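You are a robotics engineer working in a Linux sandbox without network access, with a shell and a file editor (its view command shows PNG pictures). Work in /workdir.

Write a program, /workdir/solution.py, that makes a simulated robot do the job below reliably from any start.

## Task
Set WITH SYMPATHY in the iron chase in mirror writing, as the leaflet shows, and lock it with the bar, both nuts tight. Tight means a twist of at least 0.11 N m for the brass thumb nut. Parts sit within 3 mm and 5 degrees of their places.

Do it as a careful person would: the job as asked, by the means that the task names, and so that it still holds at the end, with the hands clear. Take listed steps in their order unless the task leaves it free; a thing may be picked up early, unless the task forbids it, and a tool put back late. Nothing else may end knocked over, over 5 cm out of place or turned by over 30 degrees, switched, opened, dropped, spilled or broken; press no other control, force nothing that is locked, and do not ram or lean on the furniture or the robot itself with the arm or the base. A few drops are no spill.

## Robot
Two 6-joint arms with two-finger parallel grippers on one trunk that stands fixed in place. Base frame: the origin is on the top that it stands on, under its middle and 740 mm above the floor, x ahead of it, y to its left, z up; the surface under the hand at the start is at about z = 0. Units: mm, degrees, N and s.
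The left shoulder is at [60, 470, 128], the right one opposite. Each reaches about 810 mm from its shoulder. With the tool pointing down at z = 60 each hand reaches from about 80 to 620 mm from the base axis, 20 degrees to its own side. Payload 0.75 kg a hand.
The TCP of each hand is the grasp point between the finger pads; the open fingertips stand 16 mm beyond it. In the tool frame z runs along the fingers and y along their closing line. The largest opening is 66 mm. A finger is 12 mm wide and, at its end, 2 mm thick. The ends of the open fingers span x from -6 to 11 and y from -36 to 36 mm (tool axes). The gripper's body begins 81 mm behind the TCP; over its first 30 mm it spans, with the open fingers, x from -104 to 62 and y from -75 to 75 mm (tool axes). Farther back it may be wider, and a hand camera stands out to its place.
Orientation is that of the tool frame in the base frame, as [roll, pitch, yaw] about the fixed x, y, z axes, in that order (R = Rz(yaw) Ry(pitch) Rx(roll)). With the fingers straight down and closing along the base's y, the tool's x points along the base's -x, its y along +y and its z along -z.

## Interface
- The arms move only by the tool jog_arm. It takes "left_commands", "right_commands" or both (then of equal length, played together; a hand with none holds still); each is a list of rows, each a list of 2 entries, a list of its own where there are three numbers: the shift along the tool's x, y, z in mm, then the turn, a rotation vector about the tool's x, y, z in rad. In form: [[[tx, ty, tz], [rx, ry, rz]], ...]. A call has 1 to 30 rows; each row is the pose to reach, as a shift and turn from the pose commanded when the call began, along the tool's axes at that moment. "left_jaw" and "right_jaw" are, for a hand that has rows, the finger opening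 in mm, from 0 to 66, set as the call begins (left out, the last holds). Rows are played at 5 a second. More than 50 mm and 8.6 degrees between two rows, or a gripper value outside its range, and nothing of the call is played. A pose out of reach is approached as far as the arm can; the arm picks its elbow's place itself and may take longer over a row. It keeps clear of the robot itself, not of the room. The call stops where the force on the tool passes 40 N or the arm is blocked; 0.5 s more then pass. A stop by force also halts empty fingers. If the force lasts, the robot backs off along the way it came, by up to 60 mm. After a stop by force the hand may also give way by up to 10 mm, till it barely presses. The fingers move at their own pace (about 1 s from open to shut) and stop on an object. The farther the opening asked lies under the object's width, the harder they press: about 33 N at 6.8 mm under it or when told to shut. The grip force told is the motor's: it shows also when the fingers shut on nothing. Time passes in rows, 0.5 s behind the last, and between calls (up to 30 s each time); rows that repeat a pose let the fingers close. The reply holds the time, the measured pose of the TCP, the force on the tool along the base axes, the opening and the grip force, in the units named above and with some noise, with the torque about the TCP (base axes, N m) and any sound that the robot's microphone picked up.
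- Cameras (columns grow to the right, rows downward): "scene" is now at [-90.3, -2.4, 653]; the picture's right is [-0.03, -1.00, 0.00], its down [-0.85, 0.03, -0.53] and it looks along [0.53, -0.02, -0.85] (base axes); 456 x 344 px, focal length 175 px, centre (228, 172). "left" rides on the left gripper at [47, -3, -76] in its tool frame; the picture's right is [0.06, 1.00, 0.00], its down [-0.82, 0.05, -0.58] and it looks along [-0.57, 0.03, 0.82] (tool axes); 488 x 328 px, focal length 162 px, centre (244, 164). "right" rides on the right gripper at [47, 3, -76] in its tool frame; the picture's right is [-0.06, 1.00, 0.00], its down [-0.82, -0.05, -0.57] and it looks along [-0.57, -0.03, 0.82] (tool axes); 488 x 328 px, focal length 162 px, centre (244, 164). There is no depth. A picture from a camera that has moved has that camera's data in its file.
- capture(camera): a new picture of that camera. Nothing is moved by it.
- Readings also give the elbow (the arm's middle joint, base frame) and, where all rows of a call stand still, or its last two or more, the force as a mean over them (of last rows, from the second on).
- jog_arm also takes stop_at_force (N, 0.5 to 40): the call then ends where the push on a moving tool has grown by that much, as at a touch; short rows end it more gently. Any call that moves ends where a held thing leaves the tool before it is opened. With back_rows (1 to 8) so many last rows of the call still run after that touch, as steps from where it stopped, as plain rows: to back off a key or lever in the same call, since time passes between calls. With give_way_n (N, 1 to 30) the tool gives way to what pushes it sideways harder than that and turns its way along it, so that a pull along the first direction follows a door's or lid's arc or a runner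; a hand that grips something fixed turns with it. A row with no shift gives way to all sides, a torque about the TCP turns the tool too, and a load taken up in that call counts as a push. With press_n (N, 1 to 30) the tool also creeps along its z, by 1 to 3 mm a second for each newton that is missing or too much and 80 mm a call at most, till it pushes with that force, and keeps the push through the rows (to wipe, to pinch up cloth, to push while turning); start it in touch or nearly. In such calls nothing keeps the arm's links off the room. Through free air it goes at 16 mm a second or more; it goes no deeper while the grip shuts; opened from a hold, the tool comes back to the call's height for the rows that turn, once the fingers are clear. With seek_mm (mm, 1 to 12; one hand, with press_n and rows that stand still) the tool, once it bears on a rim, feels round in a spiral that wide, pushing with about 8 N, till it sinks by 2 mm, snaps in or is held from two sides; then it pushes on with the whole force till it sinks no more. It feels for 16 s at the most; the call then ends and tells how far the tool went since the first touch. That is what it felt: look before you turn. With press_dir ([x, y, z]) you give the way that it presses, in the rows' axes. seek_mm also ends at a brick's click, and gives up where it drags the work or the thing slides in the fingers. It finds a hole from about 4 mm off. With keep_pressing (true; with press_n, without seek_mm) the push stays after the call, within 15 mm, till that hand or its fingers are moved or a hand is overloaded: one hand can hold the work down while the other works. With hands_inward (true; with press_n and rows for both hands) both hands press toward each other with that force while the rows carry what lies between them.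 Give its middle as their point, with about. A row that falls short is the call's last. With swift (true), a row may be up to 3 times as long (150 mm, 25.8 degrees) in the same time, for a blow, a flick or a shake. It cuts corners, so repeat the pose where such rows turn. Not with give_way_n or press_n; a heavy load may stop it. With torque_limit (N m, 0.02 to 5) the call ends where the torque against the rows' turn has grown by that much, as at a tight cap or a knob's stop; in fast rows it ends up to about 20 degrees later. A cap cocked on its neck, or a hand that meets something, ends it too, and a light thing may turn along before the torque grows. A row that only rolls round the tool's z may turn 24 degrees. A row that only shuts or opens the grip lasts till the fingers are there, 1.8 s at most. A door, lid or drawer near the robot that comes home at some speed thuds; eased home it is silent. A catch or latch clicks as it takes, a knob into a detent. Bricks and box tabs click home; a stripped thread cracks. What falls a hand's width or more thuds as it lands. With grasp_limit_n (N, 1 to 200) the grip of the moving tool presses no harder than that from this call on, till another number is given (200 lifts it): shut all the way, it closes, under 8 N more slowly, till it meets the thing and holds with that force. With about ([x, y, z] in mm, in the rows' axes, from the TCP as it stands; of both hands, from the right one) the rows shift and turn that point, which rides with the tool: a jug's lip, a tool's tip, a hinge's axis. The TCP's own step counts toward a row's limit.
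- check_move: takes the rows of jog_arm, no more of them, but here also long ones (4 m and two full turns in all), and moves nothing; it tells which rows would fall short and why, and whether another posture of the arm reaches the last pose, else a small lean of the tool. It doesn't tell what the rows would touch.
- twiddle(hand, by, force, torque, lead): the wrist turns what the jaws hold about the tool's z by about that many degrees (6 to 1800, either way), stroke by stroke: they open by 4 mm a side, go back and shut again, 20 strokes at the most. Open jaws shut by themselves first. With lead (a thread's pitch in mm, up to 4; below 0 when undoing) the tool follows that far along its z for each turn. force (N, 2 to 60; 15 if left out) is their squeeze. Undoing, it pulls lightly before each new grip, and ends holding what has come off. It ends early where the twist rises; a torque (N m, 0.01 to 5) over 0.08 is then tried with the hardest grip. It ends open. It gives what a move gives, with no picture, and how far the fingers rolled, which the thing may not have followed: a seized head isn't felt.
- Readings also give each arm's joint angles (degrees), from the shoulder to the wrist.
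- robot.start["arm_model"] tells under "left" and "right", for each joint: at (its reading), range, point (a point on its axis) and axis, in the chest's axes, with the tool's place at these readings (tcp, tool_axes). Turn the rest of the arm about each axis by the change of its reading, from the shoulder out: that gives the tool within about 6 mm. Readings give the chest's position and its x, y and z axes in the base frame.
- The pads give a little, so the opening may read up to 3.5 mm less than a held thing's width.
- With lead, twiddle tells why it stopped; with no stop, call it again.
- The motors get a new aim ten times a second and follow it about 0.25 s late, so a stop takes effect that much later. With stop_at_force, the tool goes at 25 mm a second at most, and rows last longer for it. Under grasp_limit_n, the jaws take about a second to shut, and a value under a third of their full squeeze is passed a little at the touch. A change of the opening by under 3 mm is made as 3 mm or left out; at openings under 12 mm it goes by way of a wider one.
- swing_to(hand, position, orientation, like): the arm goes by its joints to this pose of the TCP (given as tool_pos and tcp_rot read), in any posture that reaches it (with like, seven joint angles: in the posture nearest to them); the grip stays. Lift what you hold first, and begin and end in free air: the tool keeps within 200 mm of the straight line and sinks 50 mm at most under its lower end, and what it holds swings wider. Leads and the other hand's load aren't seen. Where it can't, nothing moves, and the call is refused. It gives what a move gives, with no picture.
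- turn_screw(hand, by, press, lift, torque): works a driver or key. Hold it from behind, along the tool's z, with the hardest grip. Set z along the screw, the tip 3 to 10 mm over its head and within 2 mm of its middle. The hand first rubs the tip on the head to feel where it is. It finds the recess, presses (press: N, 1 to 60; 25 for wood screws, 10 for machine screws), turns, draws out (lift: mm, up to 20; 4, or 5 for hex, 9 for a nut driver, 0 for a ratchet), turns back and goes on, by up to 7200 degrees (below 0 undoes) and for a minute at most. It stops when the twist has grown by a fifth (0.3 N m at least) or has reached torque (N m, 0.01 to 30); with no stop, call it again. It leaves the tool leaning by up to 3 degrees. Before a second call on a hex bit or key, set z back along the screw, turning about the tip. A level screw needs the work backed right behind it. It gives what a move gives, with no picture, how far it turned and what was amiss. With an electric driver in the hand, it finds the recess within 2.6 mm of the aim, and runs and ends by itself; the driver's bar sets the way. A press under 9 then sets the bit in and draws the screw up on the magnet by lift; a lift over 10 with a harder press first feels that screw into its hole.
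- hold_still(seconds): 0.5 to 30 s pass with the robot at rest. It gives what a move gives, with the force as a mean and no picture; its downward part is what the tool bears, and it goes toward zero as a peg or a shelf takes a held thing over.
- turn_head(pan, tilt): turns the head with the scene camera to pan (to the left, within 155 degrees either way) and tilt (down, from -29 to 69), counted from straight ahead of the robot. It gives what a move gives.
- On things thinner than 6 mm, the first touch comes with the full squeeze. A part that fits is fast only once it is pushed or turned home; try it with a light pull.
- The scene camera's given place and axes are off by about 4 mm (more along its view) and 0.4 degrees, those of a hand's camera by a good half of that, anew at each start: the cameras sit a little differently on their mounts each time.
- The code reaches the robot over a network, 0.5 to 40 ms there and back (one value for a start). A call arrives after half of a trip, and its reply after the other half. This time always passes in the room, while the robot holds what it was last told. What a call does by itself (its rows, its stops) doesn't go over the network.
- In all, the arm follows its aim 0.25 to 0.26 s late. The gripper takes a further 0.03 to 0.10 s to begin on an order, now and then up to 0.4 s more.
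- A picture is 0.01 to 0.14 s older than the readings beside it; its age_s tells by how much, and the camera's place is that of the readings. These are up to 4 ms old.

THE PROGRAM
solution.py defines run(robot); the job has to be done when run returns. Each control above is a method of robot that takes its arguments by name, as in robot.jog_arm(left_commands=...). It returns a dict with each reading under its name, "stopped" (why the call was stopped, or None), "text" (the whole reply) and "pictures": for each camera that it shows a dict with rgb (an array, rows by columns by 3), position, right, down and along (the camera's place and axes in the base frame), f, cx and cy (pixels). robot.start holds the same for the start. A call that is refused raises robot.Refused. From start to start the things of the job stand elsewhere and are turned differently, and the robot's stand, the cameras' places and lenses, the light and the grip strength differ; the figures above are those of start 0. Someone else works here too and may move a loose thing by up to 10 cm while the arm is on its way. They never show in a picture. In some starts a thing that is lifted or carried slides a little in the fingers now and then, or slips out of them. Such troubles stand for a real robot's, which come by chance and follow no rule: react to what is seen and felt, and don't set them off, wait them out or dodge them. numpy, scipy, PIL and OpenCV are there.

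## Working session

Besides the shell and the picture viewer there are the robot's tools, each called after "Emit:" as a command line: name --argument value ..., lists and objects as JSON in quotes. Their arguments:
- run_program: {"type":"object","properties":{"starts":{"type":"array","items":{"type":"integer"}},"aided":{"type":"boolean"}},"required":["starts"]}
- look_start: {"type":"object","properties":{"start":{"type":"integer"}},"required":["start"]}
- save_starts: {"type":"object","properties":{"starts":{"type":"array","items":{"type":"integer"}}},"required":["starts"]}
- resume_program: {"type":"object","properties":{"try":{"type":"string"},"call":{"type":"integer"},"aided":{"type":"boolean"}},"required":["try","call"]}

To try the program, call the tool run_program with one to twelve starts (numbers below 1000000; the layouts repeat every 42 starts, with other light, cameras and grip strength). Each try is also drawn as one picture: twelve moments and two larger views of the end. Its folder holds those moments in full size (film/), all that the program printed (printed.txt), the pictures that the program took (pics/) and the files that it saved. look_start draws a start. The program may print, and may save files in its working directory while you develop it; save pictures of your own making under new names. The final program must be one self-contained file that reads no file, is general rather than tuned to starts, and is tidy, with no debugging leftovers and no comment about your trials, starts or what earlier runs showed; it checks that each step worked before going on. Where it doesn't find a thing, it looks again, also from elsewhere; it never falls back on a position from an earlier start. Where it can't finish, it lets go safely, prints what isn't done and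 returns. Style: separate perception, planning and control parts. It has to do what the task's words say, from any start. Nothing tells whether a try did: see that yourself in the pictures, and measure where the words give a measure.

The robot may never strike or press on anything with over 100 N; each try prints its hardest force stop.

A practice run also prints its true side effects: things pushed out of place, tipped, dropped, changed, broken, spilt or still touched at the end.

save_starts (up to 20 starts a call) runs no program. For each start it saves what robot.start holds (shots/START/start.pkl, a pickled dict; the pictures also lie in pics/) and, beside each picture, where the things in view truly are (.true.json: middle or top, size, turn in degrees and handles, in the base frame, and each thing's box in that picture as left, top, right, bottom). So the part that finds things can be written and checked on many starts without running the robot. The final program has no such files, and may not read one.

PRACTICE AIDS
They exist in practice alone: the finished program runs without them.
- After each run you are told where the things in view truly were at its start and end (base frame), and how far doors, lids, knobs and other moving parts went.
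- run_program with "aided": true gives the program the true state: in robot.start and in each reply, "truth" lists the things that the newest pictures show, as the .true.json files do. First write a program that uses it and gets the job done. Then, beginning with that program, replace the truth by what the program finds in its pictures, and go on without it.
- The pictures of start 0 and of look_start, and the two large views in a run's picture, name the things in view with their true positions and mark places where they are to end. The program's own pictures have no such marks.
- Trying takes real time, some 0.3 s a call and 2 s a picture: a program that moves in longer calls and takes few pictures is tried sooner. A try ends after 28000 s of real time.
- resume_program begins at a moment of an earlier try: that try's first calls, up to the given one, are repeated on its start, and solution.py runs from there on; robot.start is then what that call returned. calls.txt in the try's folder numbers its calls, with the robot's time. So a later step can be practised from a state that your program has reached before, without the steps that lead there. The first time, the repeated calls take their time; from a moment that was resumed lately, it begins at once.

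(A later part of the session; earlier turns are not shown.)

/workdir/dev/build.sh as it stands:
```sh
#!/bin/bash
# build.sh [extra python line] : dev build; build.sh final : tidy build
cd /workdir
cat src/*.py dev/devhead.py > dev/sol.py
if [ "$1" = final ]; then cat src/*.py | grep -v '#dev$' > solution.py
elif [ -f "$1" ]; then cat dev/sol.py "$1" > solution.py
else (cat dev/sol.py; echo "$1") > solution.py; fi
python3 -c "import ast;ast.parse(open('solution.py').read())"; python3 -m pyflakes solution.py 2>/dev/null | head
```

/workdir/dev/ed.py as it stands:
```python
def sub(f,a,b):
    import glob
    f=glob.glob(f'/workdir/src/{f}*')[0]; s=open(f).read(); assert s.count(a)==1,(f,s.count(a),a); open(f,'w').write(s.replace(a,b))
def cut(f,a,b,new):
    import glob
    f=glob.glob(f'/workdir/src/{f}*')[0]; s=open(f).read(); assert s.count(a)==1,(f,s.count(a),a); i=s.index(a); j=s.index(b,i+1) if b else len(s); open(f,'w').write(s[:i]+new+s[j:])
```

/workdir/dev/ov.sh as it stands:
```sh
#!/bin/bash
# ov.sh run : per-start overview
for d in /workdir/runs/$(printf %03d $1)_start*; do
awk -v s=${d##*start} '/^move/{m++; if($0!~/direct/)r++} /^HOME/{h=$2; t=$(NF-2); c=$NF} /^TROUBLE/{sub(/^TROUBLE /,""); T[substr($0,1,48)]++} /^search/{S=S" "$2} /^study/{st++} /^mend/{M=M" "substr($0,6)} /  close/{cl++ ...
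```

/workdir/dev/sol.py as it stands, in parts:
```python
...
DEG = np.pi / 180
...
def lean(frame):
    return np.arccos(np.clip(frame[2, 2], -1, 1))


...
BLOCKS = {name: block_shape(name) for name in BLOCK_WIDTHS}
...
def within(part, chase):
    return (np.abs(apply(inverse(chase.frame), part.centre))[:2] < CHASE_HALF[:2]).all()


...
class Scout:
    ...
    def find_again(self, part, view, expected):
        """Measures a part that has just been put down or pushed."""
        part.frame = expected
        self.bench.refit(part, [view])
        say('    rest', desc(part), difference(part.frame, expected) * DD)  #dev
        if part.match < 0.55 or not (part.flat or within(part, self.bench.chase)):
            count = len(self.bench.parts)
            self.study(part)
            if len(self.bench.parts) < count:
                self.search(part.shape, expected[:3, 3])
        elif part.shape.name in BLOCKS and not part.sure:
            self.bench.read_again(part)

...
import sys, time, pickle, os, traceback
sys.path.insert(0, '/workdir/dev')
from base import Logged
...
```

```bash
cd /workdir && cat > tmp/e.py <<'E'
import sys; sys.path.insert(0,'/workdir/dev')
from ed import *
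sub('80','''        """Measures a part that has just been put down or pushed."""''','''        """Measures a part that has just been put down or pushed; from more sides if one view leaves a doubt."""''')
sub('80','''        if part.match < 0.55 or not (part.flat or within(part, self.bench.chase)):
''','''        leaning = part.shape.name in BLOCKS and lean(part.frame) > 6 * DEG
        if part.match < 0.55 or not part.flat and (leaning or not within(part, self.bench.chase)):
''')
E
python3 tmp/e.py; dev/build.sh; grep -n "TROUBLE\|^trouble" runs/044_start2035/dev.txt runs/044_start2027/dev.txt | cut -c1-160; grep -n "no free way" -B8 -A14 runs/044_start2035/dev.txt | cut -c1-170 | head -40
```

```text
runs/044_start2035/dev.txt:105:trouble the W has turned in the fingers
runs/044_start2035/dev.txt:109:TROUBLE the W has turned in the fingers
runs/044_start2035/dev.txt:251:trouble no free way for the right arm
runs/044_start2035/dev.txt:255:TROUBLE no free way for the right arm
runs/044_start2035/dev.txt:316:trouble the M was not where it had been seen
runs/044_start2035/dev.txt:317:TROUBLE the M was not where it had been seen
runs/044_start2027/dev.txt:168:trouble the butterfly could not be laid down
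runs/044_start2027/dev.txt:195:TROUBLE the butterfly could not be laid down
runs/044_start2027/dev.txt:280:trouble the grip on the M failed
runs/044_start2027/dev.txt:281:TROUBLE the grip on the M failed
runs/044_start2027/dev.txt:338:trouble the M was not where it had been seen
runs/044_start2027/dev.txt:339:TROUBLE the M was not where it had been seen
runs/044_start2027/dev.txt:617:trouble the left arm was stopped: stopped in row 11 (left hand): the held thing left the tool; the commanded pose is now the meas
runs/044_start2027/dev.txt:646:TROUBLE the left arm was stopped: stopped in row 11 (left hand): the held thing left the tool; the commanded pose is now the meas
runs/044_start2027/dev.txt:667:trouble the fingers did not get round a part
runs/044_start2027/dev.txt:668:TROUBLE the fingers did not get round a part
243-    read True Y(88.8,-349.0,22.5) y-49 t0 m0.86 g197 v8F
244-      settle [ 0.    0.    0.    0.51 -0.45 -0.24] [ 0.01 -0.01  0.08  0.28 -0.5  -0.08] t 388.8 [ 0.  -0.7 -0.8  0.3  0.1 -0.1] F [-3.1, -1.5, -1.6] o 44.0 0.1
245-    at t 390.8 [ 1.3  0.6  0.7  0.1 -0.2 -0.3] F [0.4, 0.5, 1.5] o 44.0 0.1
246-      settle [ 0.    0.    0.   -0.02  0.41 -0.1 ] [ 0.03  0.05 -0.33 -0.01  0.77 -0.17] t 392.5 [0.  0.5 2.2 0.1 0.1 0.3] F [-1.3, -1.1, -0.7] o 44.0 0.0
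247-      settle [ 0.3   0.    0.   -0.99 -0.25  0.86] [ 0.29 -0.03  0.   -1.04 -0.48  1.01] t 394.4 [ 0.9  0.2  0.6 -0.9 -0.4 -0.2] F [0.1, 0.1, -0.1] o 44.0 0.1
248-      settle [ 0.    0.    0.    0.07  0.26 -0.15] [ 0.    0.02 -0.06  0.09  0.07  0.  ] t 396.1 [ 0.8  0.5  0.9 -0.9 -0.4 -0.2] F [0.1, -0.3, -0.1] o 44.0 0.1
249-      settle [ 0.    0.    0.   -0.04  0.26 -0.11] [-0.01 -0.04  0.02  0.07  0.14 -0.37] t 397.9 [ 0.3  0.4  1.3 -0.7 -0.3  0.2] F [0.0, 0.0, -1.1] o 44.0 0.1
250-    shut t 400.1 [ 0.3  0.2  2.4 -0.8 -0.2  0.2] F [-3.9, -1.7, -0.2] o 28.8 33.0
251:trouble no free way for the right arm
252-    held m0.90 n52 0 [ 0.29 -0.11 -0.07 -0.07  0.24 -0.12] 28.8
253-    down t 408.6 [ 0.8  0.5  0.6  0.2 -0.2 -0.2] F [0.3, 0.6, 1.6] o 28.8 32.8
254-    rest Y(-42.3,-323.4,22.5) y-30 t0 m0.85 g33 v1F [3.74 1.56 0.   0.   0.   0.31]
255:TROUBLE no free way for the right arm
256-  view left [-32.43  39.28  93.33] True 45 [ 0.54  0.11  0.07 -0.04  0.06 -0.03]
257-  view left [-34.04   8.15  89.49] True 45 [-0.45 -0.32  0.05 -0.19 -0.03 -0.  ]
258-  view left [-62.82 -52.22  89.79] True 45 [-0.05 -0.2   0.38  0.01  0.25 -0.01]
259-    chase True 0 53 52 52 m0.90 [-41.93   0.28] -0.01
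260-    chase True 1 55 60 60 m0.83 [-41.95   0.01] -0.12
261-    chase True 0 59 62 62 m0.89 [-42.04   0.02] -0.12
262-    home 0 butterfly(-4.9,-64.1,28.8) y-90 t0 m0.77 g76 v3F? l0.96 [-0.27  0.03 -0.  ] [-0.25  0.04  0.  ]
263-    home 1 W(-4.8,-27.6,28.8) y-90 t0 m0.72 g65 v3F? l1.21 [-0.33 -0.26 -0.  ] [-0.25 -0.17  0.  ]
264-    home 2 I(-4.6,-6.3,28.8) y-91 t0 m0.67 g37 v3F? l1.27 [-0.18  0.46 -0.  ] [-0.06  0.74  0.  ]
265-    home 3 T(-4.6,8.5,28.8) y-90 t0 m0.68 g49 v3F? l1.25 [-0.21 -0.05 -0.  ] [-0.17  0.    0.  ]
266-    home 4 H(-4.6,29.2,28.8) y-90 t0 m0.68 g74 v3F? l1.23 [-0.27  0.15 -0.  ] [-0.23  0.2   0.  ]
267-    home 5 butterfly(-4.8,62.5,28.8) y-90 t0 m0.83 g124 v3F? l1.01 [-0.48  0.18 -0.  ] [-0.46  0.19  0.  ]
268-    home 7 S(-49.1,-77.1,28.8) y-90 t0 m0.75 g92 v3F? l1.28 [-0.45  0.16 -0.  ] [-0.4   0.25  0.  ]
269-mend []
```

Emit:
run_program --starts '[3000,3001,3002,3003,3004,3005,3006,3007,3008,3009,3010,3011]' --aided true

```text
start 3000: the program ran to its end; ended at 1043 s after 855 calls; force stops 0; side effects: none; picture: runs/045_start3000/film.png
truly, at the start (base frame, mm): iron chase middle [297.0, 235.0, 26.0], turned -90.0 degrees; butterfly block middle [177.0, -15.0, 12.0], turned 101.0 degrees; letter w block middle [202.0, 536.0, 23.0], turned 121.0 degrees; letter i block middle [468.0, 34.0, 23.0], turned -61.0 degrees; letter t block middle [423.0, 374.0, 23.0], turned 131.0 degrees; letter h block middle [162.0, 79.0, 12.0], turned -82.0 degrees; butterfly block middle [254.0, 596.0, 23.0], turned 128.0 degrees; letter s block middle [426.0, 494.0, 23.0], turned 81.0 degrees; letter y block middle [382.0, -157.0, 23.0], turned 91.0 degrees; letter m block middle [360.0, 473.0, 23.0], turned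 -40.0 degrees; letter p block middle [171.0, 151.0, 12.0], turned -30.0 degrees; letter a block middle [187.0, 592.0, 18.0], turned 124.0 degrees; letter t block middle [389.0, -27.0, 23.0], turned 116.0 degrees; letter h block middle [348.0, 379.0, 23.0], turned -155.0 degrees; letter y block middle [203.0, -157.0, 23.0], turned 82.0 degrees; spacing strip middle [438.0, 593.0, 18.0], turned -148.0 degrees
truly, at the end (base frame, mm): iron chase middle [298.0, 235.0, 26.0], turned -90.0 degrees; butterfly block middle [336.0, 298.0, 29.0], turned -90.0 degrees; letter w block middle [335.0, 207.0, 29.0], turned -90.0 degrees; letter i block middle [336.0, 228.0, 29.0], turned -90.0 degrees; letter t block middle [336.0, 243.0, 29.0], turned -90.0 degrees; letter h block middle [292.0, 288.0, 29.0], turned -90.0 degrees; butterfly block middle [335.0, 171.0, 29.0], turned -90.0 degrees; letter s block middle [291.0, 157.0, 29.0], turned -90.0 degrees; letter y block middle [292.0, 309.0, 29.0], turned -90.0 degrees; letter m block middle [291.0, 201.0, 29.0], turned -90.0 degrees; letter p block middle [291.0, 224.0, 29.0], turned -90.0 degrees; letter a block middle [292.0, 246.0, 29.0], turned -90.0 degrees; letter t block middle [292.0, 267.0, 29.0], turned -90.0 degrees; letter h block middle [336.0, 264.0, 29.0], turned -90.0 degrees; letter y block middle [291.0, 177.0, 29.0], turned -90.0 degrees; spacing strip middle [314.0, 234.0, 24.0], turned -90.0 degrees
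Set and locked.

start 3001: the program ran to its end; ended at 1031 s after 971 calls; force stops 0; side effects: none; picture: runs/045_start3001/film.png
truly, at the start (base frame, mm): iron chase middle [298.0, 235.0, 26.0], turned -90.0 degrees; butterfly block middle [254.0, -64.0, 23.0], turned 103.0 degrees; letter w block middle [189.0, 498.0, 19.0], turned -48.0 degrees; letter i block middle [441.0, 193.0, 23.0], turned -96.0 degrees; letter t block middle [429.0, 501.0, 23.0], turned 140.0 degrees; letter h block middle [170.0, -133.0, 12.0], turned 150.0 degrees; butterfly block middle [148.0, 610.0, 12.0], turned 54.0 degrees; letter s block middle [180.0, 290.0, 9.0], turned 177.0 degrees; letter y block middle [429.0, -114.0, 23.0], turned -49.0 degrees; letter m block middle [398.0, 352.0, 23.0], turned -2.0 degrees; letter p block middle [164.0, 103.0, 12.0], turned -108.0 degrees; letter a block middle [283.0, 605.0, 23.0], turned 71.0 degrees; letter t block middle [320.0, -3.0, 23.0], turned -126.0 degrees; letter h block middle [269.0, 434.0, 23.0], turned -176.0 degrees; letter y block middle [230.0, -178.0, 18.0], turned 139.0 degrees; spacing strip middle [433.0, 600.0, 18.0], turned 11.0 degrees
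truly, at the end (base frame, mm): iron chase middle [298.0, 234.0, 26.0], turned -90.0 degrees; butterfly block middle [336.0, 170.0, 29.0], turned -90.0 degrees; letter w block middle [336.0, 207.0, 29.0], turned -90.0 degrees; letter i block middle [336.0, 227.0, 29.0], turned -90.0 degrees; letter t block middle [336.0, 243.0, 29.0], turned -90.0 degrees; letter h block middle [292.0, 287.0, 29.0], turned -90.0 degrees; butterfly block middle [335.0, 297.0, 29.0], turned -90.0 degrees; letter s block middle [292.0, 157.0, 29.0], turned -90.0 degrees; letter y block middle [291.0, 308.0, 29.0], turned -90.0 degrees; letter m block middle [292.0, 200.0, 29.0], turned -90.0 degrees; letter p block middle [292.0, 224.0, 29.0], turned -90.0 degrees; letter a block middle [292.0, 245.0, 29.0], turned -90.0 degrees; letter t block middle [292.0, 266.0, 29.0], turned -90.0 degrees; letter h block middle [336.0, 263.0, 29.0], turned -90.0 degrees; letter y block middle [292.0, 176.0, 29.0], turned -90.0 degrees; spacing strip middle [314.0, 233.0, 24.0], turned 90.0 degrees
Set and locked.

start 3002: the program ran to its end; ended at 1118 s after 883 calls; force stops 0; side effects: none; picture: runs/045_start3002/film.png
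truly, at the start (base frame, mm): iron chase middle [297.0, 35.0, 26.0], turned -90.0 degrees; butterfly block middle [178.0, -113.0, 17.0], turned -45.0 degrees; letter w block middle [166.0, 325.0, 15.0], turned -18.0 degrees; letter i block middle [448.0, -99.0, 23.0], turned -37.0 degrees; letter t block middle [321.0, 178.0, 23.0], turned 4.0 degrees; letter h block middle [165.0, -208.0, 12.0], turned 61.0 degrees; butterfly block middle [278.0, 386.0, 23.0], turned -171.0 degrees; letter s block middle [317.0, 306.0, 23.0], turned 43.0 degrees; letter y block middle [319.0, -347.0, 23.0], turned -81.0 degrees; letter m block middle [370.0, 237.0, 23.0], turned 16.0 degrees; letter p block middle [161.0, 26.0, 12.0], turned 154.0 degrees; letter a block middle [183.0, 455.0, 12.0], turned 8.0 degrees; letter t block middle [416.0, -235.0, 23.0], turned -123.0 degrees; letter h block middle [215.0, 193.0, 23.0], turned -54.0 degrees; letter y block middle [226.0, -341.0, 23.0], turned -153.0 degrees; spacing strip middle [473.0, 296.0, 18.0], turned 8.0 degrees
truly, at the end (base frame, mm): iron chase middle [298.0, 34.0, 26.0], turned -90.0 degrees; butterfly block middle [336.0, 98.0, 29.0], turned -90.0 degrees; letter w block middle [336.0, 7.0, 29.0], turned -90.0 degrees; letter i block middle [336.0, 27.0, 29.0], turned 90.0 degrees; letter t block middle [336.0, 43.0, 29.0], turned -90.0 degrees; letter h block middle [292.0, 87.0, 29.0], turned -90.0 degrees; butterfly block middle [336.0, -30.0, 29.0], turned -90.0 degrees; letter s block middle [292.0, -43.0, 29.0], turned -90.0 degrees; letter y block middle [292.0, -24.0, 29.0], turned -90.0 degrees; letter m block middle [292.0, 0.0, 29.0], turned -90.0 degrees; letter p block middle [292.0,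 24.0, 29.0], turned -90.0 degrees; letter a block middle [292.0, 46.0, 29.0], turned -90.0 degrees; letter t block middle [292.0, 67.0, 29.0], turned -90.0 degrees; letter h block middle [336.0, 63.0, 29.0], turned -90.0 degrees; letter y block middle [291.0, 109.0, 29.0], turned -90.0 degrees; spacing strip middle [314.0, 34.0, 24.0], turned 90.0 degrees
Set and locked.

start 3003: the program ran to its end; ended at 961 s after 791 calls; force stops 0; side effects: none; picture: runs/045_start3003/film.png
truly, at the start (base frame, mm): iron chase middle [298.0, 135.0, 26.0], turned -90.0 degrees; butterfly block middle [173.0, 140.0, 12.0], turned -92.0 degrees; letter w block middle [202.0, 425.0, 23.0], turned -108.0 degrees; letter i block middle [464.0, 199.0, 23.0], turned -51.0 degrees; letter t block middle [171.0, 248.0, 15.0], turned 89.0 degrees; letter h block middle [156.0, -254.0, 12.0], turned 69.0 degrees; butterfly block middle [242.0, 501.0, 23.0], turned -123.0 degrees; letter s block middle [289.0, 305.0, 23.0], turned 3.0 degrees; letter y block middle [463.0, -95.0, 23.0], turned 16.0 degrees; letter m block middle [290.0, 404.0, 23.0], turned 6.0 degrees; letter p block middle [224.0, -251.0, 23.0], turned 86.0 degrees; letter a block middle [181.0, 521.0, 16.0], turned 78.0 degrees; letter t block middle [438.0, -163.0, 23.0], turned -65.0 degrees; letter h block middle [245.0, 357.0, 23.0], turned -82.0 degrees; letter y block middle [182.0, -155.0, 12.0], turned -27.0 degrees; spacing strip middle [452.0, 476.0, 18.0], turned 165.0 degrees
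truly, at the end (base frame, mm): iron chase middle [297.0, 135.0, 26.0], turned -90.0 degrees; butterfly block middle [335.0, 197.0, 29.0], turned -90.0 degrees; letter w block middle [335.0, 107.0, 29.0], turned -90.0 degrees; letter i block middle [335.0, 128.0, 29.0], turned 90.0 degrees; letter t block middle [291.0, 167.0, 29.0], turned -90.0 degrees; letter h block middle [291.0, 188.0, 29.0], turned -90.0 degrees; butterfly block middle [334.0, 70.0, 29.0], turned -90.0 degrees; letter s block middle [290.0, 57.0, 29.0], turned -90.0 degrees; letter y block middle [291.0, 209.0, 29.0], turned -90.0 degrees; letter m block middle [291.0, 101.0, 29.0], turned -90.0 degrees; letter p block middle [291.0, 124.0, 29.0], turned -90.0 degrees; letter a block middle [291.0, 146.0, 29.0], turned -90.0 degrees; letter t block middle [335.0, 143.0, 29.0], turned -90.0 degrees; letter h block middle [335.0, 164.0, 29.0], turned -90.0 degrees; letter y block middle [290.0, 77.0, 29.0], turned -90.0 degrees; spacing strip middle [313.0, 134.0, 24.0], turned -90.0 degrees
Set and locked.

start 3004: the program ran to its end; ended at 911 s after 725 calls; force stops 0; side effects: none; picture: runs/045_start3004/film.png
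truly, at the start (base frame, mm): iron chase middle [298.0, 235.0, 26.0], turned -90.0 degrees; butterfly block middle [206.0, -29.0, 23.0], turned 137.0 degrees; letter w block middle [318.0, 651.0, 17.0], turned 0.0 degrees; letter i block middle [285.0, 76.0, 23.0], turned 15.0 degrees; letter t block middle [337.0, 430.0, 23.0], turned 169.0 degrees; letter h block middle [176.0, 169.0, 12.0], turned 168.0 degrees; butterfly block middle [184.0, 659.0, 12.0], turned -116.0 degrees; letter s block middle [380.0, 438.0, 23.0], turned 168.0 degrees; letter y block middle [427.0, -9.0, 23.0], turned -51.0 degrees; letter m block middle [313.0, 504.0, 23.0], turned -109.0 degrees; letter p block middle [218.0, 69.0, 23.0], turned 37.0 degrees; letter a block middle [228.0, 604.0, 23.0], turned -1.0 degrees; letter t block middle [436.0, -75.0, 23.0], turned -147.0 degrees; letter h block middle [214.0, 430.0, 23.0], turned -43.0 degrees; letter y block middle [156.0, 43.0, 12.0], turned -82.0 degrees; spacing strip middle [432.0, 517.0, 18.0], turned -25.0 degrees
truly, at the end (base frame, mm): iron chase middle [298.0, 235.0, 26.0], turned -90.0 degrees; butterfly block middle [336.0, 297.0, 29.0], turned -90.0 degrees; letter w block middle [336.0, 207.0, 29.0], turned -90.0 degrees; letter i block middle [336.0, 228.0, 29.0], turned 90.0 degrees; letter t block middle [336.0, 243.0, 29.0], turned -90.0 degrees; letter h block middle [336.0, 264.0, 29.0], turned -90.0 degrees; butterfly block middle [336.0, 171.0, 29.0], turned -90.0 degrees; letter s block middle [292.0, 157.0, 29.0], turned -90.0 degrees; letter y block middle [292.0, 177.0, 29.0], turned -90.0 degrees; letter m block middle [292.0, 201.0, 29.0], turned -90.0 degrees; letter p block middle [292.0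, 224.0, 29.0], turned -90.0 degrees; letter a block middle [292.0, 246.0, 29.0], turned -90.0 degrees; letter t block middle [292.0, 267.0, 29.0], turned -90.0 degrees; letter h block middle [292.0, 287.0, 29.0], turned -90.0 degrees; letter y block middle [292.0, 309.0, 29.0], turned -90.0 degrees; spacing strip middle [314.0, 234.0, 24.0], turned 90.0 degrees
Set and locked.

start 3005: the program ran to its end; ended at 998 s after 777 calls; force stops 0; side effects: none; picture: runs/045_start3005/film.png
truly, at the start (base frame, mm): iron chase middle [298.0, 35.0, 26.0], turned -90.0 degrees; butterfly block middle [214.0, -201.0, 23.0], turned -86.0 degrees; letter w block middle [344.0, 456.0, 16.0], turned -110.0 degrees; letter i block middle [450.0, 43.0, 23.0], turned 3.0 degrees; letter t block middle [271.0, 185.0, 23.0], turned 177.0 degrees; letter h block middle [170.0, -150.0, 11.0], turned -77.0 degrees; butterfly block middle [307.0, 366.0, 23.0], turned -138.0 degrees; letter s block middle [220.0, 286.0, 23.0], turned -4.0 degrees; letter y block middle [332.0, -332.0, 23.0], turned 104.0 degrees; letter m block middle [351.0, 233.0, 23.0], turned 4.0 degrees; letter p block middle [145.0, -298.0, 12.0], turned 52.0 degrees; letter a block middle [147.0, 356.0, 12.0], turned 162.0 degrees; letter t block middle [466.0, -208.0, 23.0], turned -34.0 degrees; letter h block middle [372.0, 167.0, 23.0], turned 86.0 degrees; letter y block middle [201.0, -347.0, 23.0], turned 149.0 degrees; spacing strip middle [440.0, 400.0, 18.0], turned -128.0 degrees
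truly, at the end (base frame, mm): iron chase middle [297.0, 32.0, 26.0], turned -90.0 degrees; butterfly block middle [335.0, -32.0, 29.0], turned -90.0 degrees; letter w block middle [335.0, 5.0, 29.0], turned -90.0 degrees; letter i block middle [335.0, 26.0, 29.0], turned -90.0 degrees; letter t block middle [334.0, 41.0, 29.0], turned -90.0 degrees; letter h block middle [290.0, 85.0, 29.0], turned -90.0 degrees; butterfly block middle [334.0, 95.0, 29.0], turned -90.0 degrees; letter s block middle [291.0, -45.0, 29.0], turned -90.0 degrees; letter y block middle [291.0, -26.0, 29.0], turned -90.0 degrees; letter m block middle [291.0, -2.0, 29.0], turned -90.0 degrees; letter p block middle [291.0, 22.0, 29.0], turned -90.0 degrees; letter a block middle [290.0, 43.0, 29.0], turned -90.0 degrees; letter t block middle [290.0, 64.0, 29.0], turned -90.0 degrees; letter h block middle [334.0, 62.0, 29.0], turned -90.0 degrees; letter y block middle [290.0, 107.0, 29.0], turned -90.0 degrees; spacing strip middle [313.0, 31.0, 24.0], turned -90.0 degrees
Set and locked.

start 3006: the program ran to its end; ended at 986 s after 805 calls; force stops 0; side effects: none; picture: runs/045_start3006/film.png
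truly, at the start (base frame, mm): iron chase middle [297.0, 135.0, 26.0], turned -90.0 degrees; butterfly block middle [168.0, 80.0, 12.0], turned 107.0 degrees; letter w block middle [319.0, 463.0, 23.0], turned 160.0 degrees; letter i block middle [388.0, -4.0, 23.0], turned 123.0 degrees; letter t block middle [320.0, 365.0, 23.0], turned 26.0 degrees; letter h block middle [277.0, -251.0, 23.0], turned -90.0 degrees; butterfly block middle [204.0, 562.0, 12.0], turned 109.0 degrees; letter s block middle [213.0, 286.0, 23.0], turned -44.0 degrees; letter y block middle [365.0, -282.0, 17.0], turned 164.0 degrees; letter m block middle [226.0, 339.0, 23.0], turned -177.0 degrees; letter p block middle [172.0, -39.0, 12.0], turned 62.0 degrees; letter a block middle [261.0, 519.0, 23.0], turned -66.0 degrees; letter t block middle [349.0, -196.0, 23.0], turned -100.0 degrees; letter h block middle [436.0, 313.0, 23.0], turned 96.0 degrees; letter y block middle [179.0, -217.0, 12.0], turned 53.0 degrees; spacing strip middle [423.0, 444.0, 18.0], turned -137.0 degrees
truly, at the end (base frame, mm): iron chase middle [297.0, 134.0, 26.0], turned -90.0 degrees; butterfly block middle [334.0, 70.0, 29.0], turned -90.0 degrees; letter w block middle [335.0, 107.0, 29.0], turned -90.0 degrees; letter i block middle [335.0, 127.0, 29.0], turned 90.0 degrees; letter t block middle [335.0, 143.0, 29.0], turned -90.0 degrees; letter h block middle [291.0, 187.0, 29.0], turned -90.0 degrees; butterfly block middle [335.0, 197.0, 29.0], turned -90.0 degrees; letter s block middle [290.0, 57.0, 29.0], turned -90.0 degrees; letter y block middle [292.0, 209.0, 29.0], turned -90.0 degrees; letter m block middle [291.0, 101.0, 29.0], turned -90.0 degrees; letter p block middle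 [291.0, 124.0, 29.0], turned -90.0 degrees; letter a block middle [291.0, 146.0, 29.0], turned -90.0 degrees; letter t block middle [291.0, 167.0, 29.0], turned -90.0 degrees; letter h block middle [335.0, 163.0, 29.0], turned -90.0 degrees; letter y block middle [291.0, 77.0, 29.0], turned -90.0 degrees; spacing strip middle [313.0, 133.0, 24.0], turned -90.0 degrees
Set and locked.

start 3007: the program ran to its end; ended at 1019 s after 771 calls; force stops 0; side effects: none; picture: runs/045_start3007/film.png
truly, at the start (base frame, mm): iron chase middle [288.0, 34.0, 26.0], turned 90.0 degrees; butterfly block middle [178.0, -181.0, 12.0], turned 84.0 degrees; letter w block middle [146.0, 333.0, 12.0], turned 123.0 degrees; letter i block middle [416.0, -162.0, 23.0], turned 176.0 degrees; letter t block middle [426.0, 234.0, 23.0], turned 14.0 degrees; letter h block middle [232.0, -354.0, 23.0], turned 57.0 degrees; butterfly block middle [302.0, 353.0, 23.0], turned -2.0 degrees; letter s block middle [249.0, 173.0, 23.0], turned 104.0 degrees; letter y block middle [454.0, -212.0, 23.0], turned -12.0 degrees; letter m block middle [246.0, 290.0, 23.0], turned 7.0 degrees; letter p block middle [162.0, -36.0, 12.0], turned 150.0 degrees; letter a block middle [242.0, 425.0, 23.0], turned -103.0 degrees; letter t block middle [346.0, -250.0, 23.0], turned 85.0 degrees; letter h block middle [205.0, 231.0, 23.0], turned -52.0 degrees; letter y block middle [172.0, -254.0, 12.0], turned 6.0 degrees; spacing strip middle [397.0, 375.0, 18.0], turned -88.0 degrees
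truly, at the end (base frame, mm): iron chase middle [288.0, 35.0, 26.0], turned 91.0 degrees; butterfly block middle [251.0, -30.0, 29.0], turned 91.0 degrees; letter w block middle [250.0, 62.0, 29.0], turned 91.0 degrees; letter i block middle [250.0, 41.0, 29.0], turned -89.0 degrees; letter t block middle [251.0, 26.0, 29.0], turned 91.0 degrees; letter h block middle [295.0, -19.0, 29.0], turned 89.0 degrees; butterfly block middle [250.0, 98.0, 29.0], turned 91.0 degrees; letter s block middle [294.0, 112.0, 29.0], turned 91.0 degrees; letter y block middle [294.0, 92.0, 29.0], turned 91.0 degrees; letter m block middle [294.0, 68.0, 29.0], turned 91.0 degrees; letter p block middle [294.0, 45.0, 29.0], turned 91.0 degrees; letter a block middle [295.0, 23.0, 29.0], turned 90.0 degrees; letter t block middle [295.0, 2.0, 29.0], turned 89.0 degrees; letter h block middle [251.0, 5.0, 29.0], turned 91.0 degrees; letter y block middle [295.0, -40.0, 29.0], turned 90.0 degrees; spacing strip middle [273.0, 35.0, 24.0], turned 91.0 degrees
Set and locked.

start 3008: the program ran to its end; ended at 956 s after 797 calls; force stops 0; side effects: none; picture: runs/045_start3008/film.png
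truly, at the start (base frame, mm): iron chase middle [298.0, 235.0, 26.0], turned -90.0 degrees; butterfly block middle [186.0, 137.0, 19.0], turned -124.0 degrees; letter w block middle [271.0, 521.0, 23.0], turned 139.0 degrees; letter i block middle [431.0, 37.0, 23.0], turned 124.0 degrees; letter t block middle [314.0, 468.0, 23.0], turned 159.0 degrees; letter h block middle [151.0, -32.0, 12.0], turned 28.0 degrees; butterfly block middle [286.0, 662.0, 12.0], turned 76.0 degrees; letter s block middle [377.0, 408.0, 23.0], turned 61.0 degrees; letter y block middle [406.0, -153.0, 23.0], turned 137.0 degrees; letter m block middle [213.0, 491.0, 23.0], turned -109.0 degrees; letter p block middle [164.0, -119.0, 12.0], turned -29.0 degrees; letter a block middle [178.0, 591.0, 12.0], turned 139.0 degrees; letter t block middle [301.0, -38.0, 23.0], turned 25.0 degrees; letter h block middle [434.0, 427.0, 23.0], turned -53.0 degrees; letter y block middle [279.0, -134.0, 23.0], turned 63.0 degrees; spacing strip middle [421.0, 605.0, 18.0], turned -40.0 degrees
truly, at the end (base frame, mm): iron chase middle [298.0, 235.0, 26.0], turned -90.0 degrees; butterfly block middle [335.0, 297.0, 29.0], turned -90.0 degrees; letter w block middle [335.0, 207.0, 29.0], turned -90.0 degrees; letter i block middle [335.0, 228.0, 29.0], turned 90.0 degrees; letter t block middle [335.0, 243.0, 29.0], turned -90.0 degrees; letter h block middle [291.0, 287.0, 29.0], turned -90.0 degrees; butterfly block middle [335.0, 171.0, 29.0], turned -90.0 degrees; letter s block middle [291.0, 157.0, 29.0], turned -90.0 degrees; letter y block middle [291.0, 309.0, 29.0], turned -90.0 degrees; letter m block middle [291.0, 201.0, 29.0], turned -90.0 degrees; letter p block middle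 [291.0, 224.0, 29.0], turned -90.0 degrees; letter a block middle [291.0, 246.0, 29.0], turned -90.0 degrees; letter t block middle [291.0, 267.0, 29.0], turned -90.0 degrees; letter h block middle [335.0, 264.0, 29.0], turned -90.0 degrees; letter y block middle [291.0, 177.0, 29.0], turned -90.0 degrees; spacing strip middle [313.0, 234.0, 24.0], turned 90.0 degrees
Set and locked.

start 3009: the program ran to its end; ended at 1014 s after 885 calls; force stops 0; side effects: none; picture: runs/045_start3009/film.png
truly, at the start (base frame, mm): iron chase middle [297.0, 35.0, 26.0], turned -90.0 degrees; butterfly block middle [182.0, -129.0, 18.0], turned -170.0 degrees; letter w block middle [283.0, 324.0, 23.0], turned 111.0 degrees; letter i block middle [459.0, -86.0, 23.0], turned -147.0 degrees; letter t block middle [438.0, 306.0, 23.0], turned -123.0 degrees; letter h block middle [149.0, -324.0, 12.0], turned 177.0 degrees; butterfly block middle [169.0, 378.0, 12.0], turned -87.0 degrees; letter s block middle [375.0, 176.0, 23.0], turned -102.0 degrees; letter y block middle [299.0, -317.0, 23.0], turned -51.0 degrees; letter m block middle [295.0, 245.0, 23.0], turned -105.0 degrees; letter p block middle [189.0, -392.0, 10.0], turned 121.0 degrees; letter a block middle [268.0, 448.0, 18.0], turned 51.0 degrees; letter t block middle [458.0, -218.0, 23.0], turned 5.0 degrees; letter h block middle [216.0, 274.0, 23.0], turned 1.0 degrees; letter y block middle [148.0, -199.0, 12.0], turned 104.0 degrees; spacing strip middle [385.0, 325.0, 18.0], turned -90.0 degrees
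truly, at the end (base frame, mm): iron chase middle [297.0, 35.0, 26.0], turned -90.0 degrees; butterfly block middle [335.0, -29.0, 29.0], turned -90.0 degrees; letter w block middle [335.0, 8.0, 29.0], turned -90.0 degrees; letter i block middle [335.0, 28.0, 29.0], turned -90.0 degrees; letter t block middle [335.0, 44.0, 29.0], turned -90.0 degrees; letter h block middle [291.0, 89.0, 29.0], turned -90.0 degrees; butterfly block middle [335.0, 99.0, 29.0], turned -90.0 degrees; letter s block middle [291.0, -42.0, 29.0], turned -90.0 degrees; letter y block middle [291.0, 111.0, 29.0], turned -90.0 degrees; letter m block middle [291.0, 2.0, 29.0], turned -90.0 degrees; letter p block middle [291.0, 25.0, 29.0], turned -90.0 degrees; letter a block middle [291.0, 47.0, 29.0], turned -90.0 degrees; letter t block middle [291.0, 68.0, 29.0], turned -90.0 degrees; letter h block middle [335.0, 65.0, 29.0], turned -90.0 degrees; letter y block middle [291.0, -22.0, 29.0], turned -90.0 degrees; spacing strip middle [313.0, 35.0, 24.0], turned 90.0 degrees
Set and locked.

start 3010: the program ran to its end; ended at 904 s after 851 calls; force stops 0; side effects: none; picture: runs/045_start3010/film.png
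truly, at the start (base frame, mm): iron chase middle [297.0, 135.0, 26.0], turned -90.0 degrees; butterfly block middle [215.0, -226.0, 23.0], turned 1.0 degrees; letter w block middle [245.0, 424.0, 23.0], turned -91.0 degrees; letter i block middle [292.0, -46.0, 23.0], turned 72.0 degrees; letter t block middle [355.0, 365.0, 23.0], turned -167.0 degrees; letter h block middle [230.0, -91.0, 23.0], turned -89.0 degrees; butterfly block middle [265.0, 550.0, 17.0], turned -177.0 degrees; letter s block middle [263.0, 317.0, 23.0], turned 110.0 degrees; letter y block middle [434.0, -182.0, 23.0], turned 124.0 degrees; letter m block middle [433.0, 295.0, 23.0], turned -161.0 degrees; letter p block middle [154.0, 101.0, 12.0], turned 113.0 degrees; letter a block middle [197.0, 546.0, 12.0], turned 107.0 degrees; letter t block middle [315.0, -87.0, 23.0], turned -89.0 degrees; letter h block middle [255.0, 379.0, 23.0], turned 6.0 degrees; letter y block middle [147.0, 41.0, 12.0], turned -144.0 degrees; spacing strip middle [392.0, 459.0, 18.0], turned -163.0 degrees
truly, at the end (base frame, mm): iron chase middle [297.0, 135.0, 26.0], turned -90.0 degrees; butterfly block middle [335.0, 198.0, 29.0], turned -90.0 degrees; letter w block middle [335.0, 107.0, 29.0], turned -90.0 degrees; letter i block middle [335.0, 128.0, 29.0], turned 90.0 degrees; letter t block middle [335.0, 143.0, 29.0], turned -90.0 degrees; letter h block middle [291.0, 188.0, 29.0], turned -90.0 degrees; butterfly block middle [334.0, 71.0, 29.0], turned -90.0 degrees; letter s block middle [290.0, 58.0, 29.0], turned -90.0 degrees; letter y block middle [291.0, 210.0, 29.0], turned -90.0 degrees; letter m block middle [290.0, 101.0, 29.0], turned -90.0 degrees; letter p block middle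 [291.0, 125.0, 29.0], turned -90.0 degrees; letter a block middle [291.0, 146.0, 29.0], turned -90.0 degrees; letter t block middle [291.0, 167.0, 29.0], turned -90.0 degrees; letter h block middle [335.0, 164.0, 29.0], turned -90.0 degrees; letter y block middle [290.0, 77.0, 29.0], turned -90.0 degrees; spacing strip middle [313.0, 134.0, 24.0], turned -90.0 degrees
Set and locked.

start 3011: the program ran to its end; ended at 969 s after 757 calls; force stops 0; side effects: none; picture: runs/045_start3011/film.png
truly, at the start (base frame, mm): iron chase middle [298.0, -65.0, 26.0], turned -90.0 degrees; butterfly block middle [147.0, -176.0, 12.0], turned -43.0 degrees; letter w block middle [168.0, 219.0, 12.0], turned -123.0 degrees; letter i block middle [441.0, -255.0, 23.0], turned 44.0 degrees; letter t block middle [395.0, 115.0, 23.0], turned 57.0 degrees; letter h block middle [170.0, -329.0, 12.0], turned -152.0 degrees; butterfly block middle [281.0, 326.0, 23.0], turned -96.0 degrees; letter s block middle [426.0, 174.0, 23.0], turned 123.0 degrees; letter y block middle [316.0, -378.0, 23.0], turned -80.0 degrees; letter m block middle [347.0, 171.0, 23.0], turned -173.0 degrees; letter p block middle [182.0, -52.0, 12.0], turned 152.0 degrees; letter a block middle [232.0, 247.0, 23.0], turned -107.0 degrees; letter t block middle [315.0, -287.0, 23.0], turned -89.0 degrees; letter h block middle [214.0, 165.0, 23.0], turned -174.0 degrees; letter y block middle [155.0, -238.0, 12.0], turned -150.0 degrees; spacing strip middle [465.0, 258.0, 18.0], turned -10.0 degrees
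truly, at the end (base frame, mm): iron chase middle [297.0, -66.0, 26.0], turned -90.0 degrees; butterfly block middle [335.0, -130.0, 29.0], turned -90.0 degrees; letter w block middle [335.0, -93.0, 29.0], turned -90.0 degrees; letter i block middle [335.0, -72.0, 29.0], turned -90.0 degrees; letter t block middle [291.0, -33.0, 29.0], turned -90.0 degrees; letter h block middle [291.0, -13.0, 29.0], turned -90.0 degrees; butterfly block middle [335.0, -3.0, 29.0], turned -90.0 degrees; letter s block middle [291.0, -143.0, 29.0], turned -90.0 degrees; letter y block middle [291.0, -123.0, 29.0], turned -90.0 degrees; letter m block middle [291.0, -99.0, 29.0], turned -90.0 degrees; letter p block middle [291.0, -76.0, 29.0], turned -90.0 degrees; letter a block middle [291.0, -54.0, 29.0], turned -90.0 degrees; letter t block middle [335.0, -57.0, 29.0], turned -90.0 degrees; letter h block middle [335.0, -36.0, 29.0], turned -90.0 degrees; letter y block middle [291.0, 10.0, 29.0], turned -90.0 degrees; spacing strip middle [269.0, -65.0, 24.0], turned 90.0 degrees
Set and locked.
```

```bash
cd /workdir && cp -r src tmp/src_045 && ls src && wc -l src/*
```

```text
10_geometry.py
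20_shapes.py
30_camera.py
40_parts.py
50_chain.py
60_plan.py
70_arm.py
80_job.py
    96 src/10_geometry.py
   277 src/20_shapes.py
   339 src/30_camera.py
   477 src/40_parts.py
    63 src/50_chain.py
   337 src/60_plan.py
   200 src/70_arm.py
   748 src/80_job.py
  2537 total
```

```bash
cd /workdir && dev/ov.sh 45 | head -150
```

```text
3000 L18 home=18 t=1031 cpu=33 moves=27 relays=7 studies=0 close=0 pecks=3 mend [] [] search[ bar] | 1x the left arm was stopped: stopped in row 4 (left
3001 L19 home=18 t=1021 cpu=36 moves=24 relays=5 studies=5 close=0 pecks=4 mend [] search[] | 1x the W has turned in the fingers
3002 L20 home=18 t=1107 cpu=35 moves=23 relays=3 studies=3 close=0 pecks=5 mend [] [] search[] | 1x the bar does not go down
3003 L21 home=18 t=951 cpu=29 moves=25 relays=6 studies=1 close=0 pecks=3 mend [] search[]
3004 L22 home=18 t=898 cpu=28 moves=22 relays=3 studies=1 close=0 pecks=3 mend [] search[]
3005 L23 home=18 t=988 cpu=31 moves=21 relays=2 studies=2 close=0 pecks=3 mend [] search[]
3006 L24 home=18 t=976 cpu=28 moves=21 relays=2 studies=0 close=0 pecks=6 mend [] search[]
3007 L25 home=18 t=1006 cpu=29 moves=19 relays=0 studies=2 close=0 pecks=14 mend [] search[]
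3008 L26 home=18 t=944 cpu=28 moves=22 relays=3 studies=0 close=0 pecks=4 mend [] search[]
3009 L27 home=18 t=1004 cpu=36 moves=26 relays=5 studies=3 close=0 pecks=3 mend [] [] search[ butterfly Y] | 1x the left arm was stopped: stopped in row 6 (left | 1x the Y was not where it had been seen
3010 L28 home=18 t=894 cpu=32 moves=22 relays=3 studies=1 close=0 pecks=3 mend [] search[]
3011 L29 home=18 t=950 cpu=28 moves=22 relays=1 studies=0 close=0 pecks=6 mend [] search[ I] | 1x the I was not where it had been seen | 1x the grip on the I failed
```

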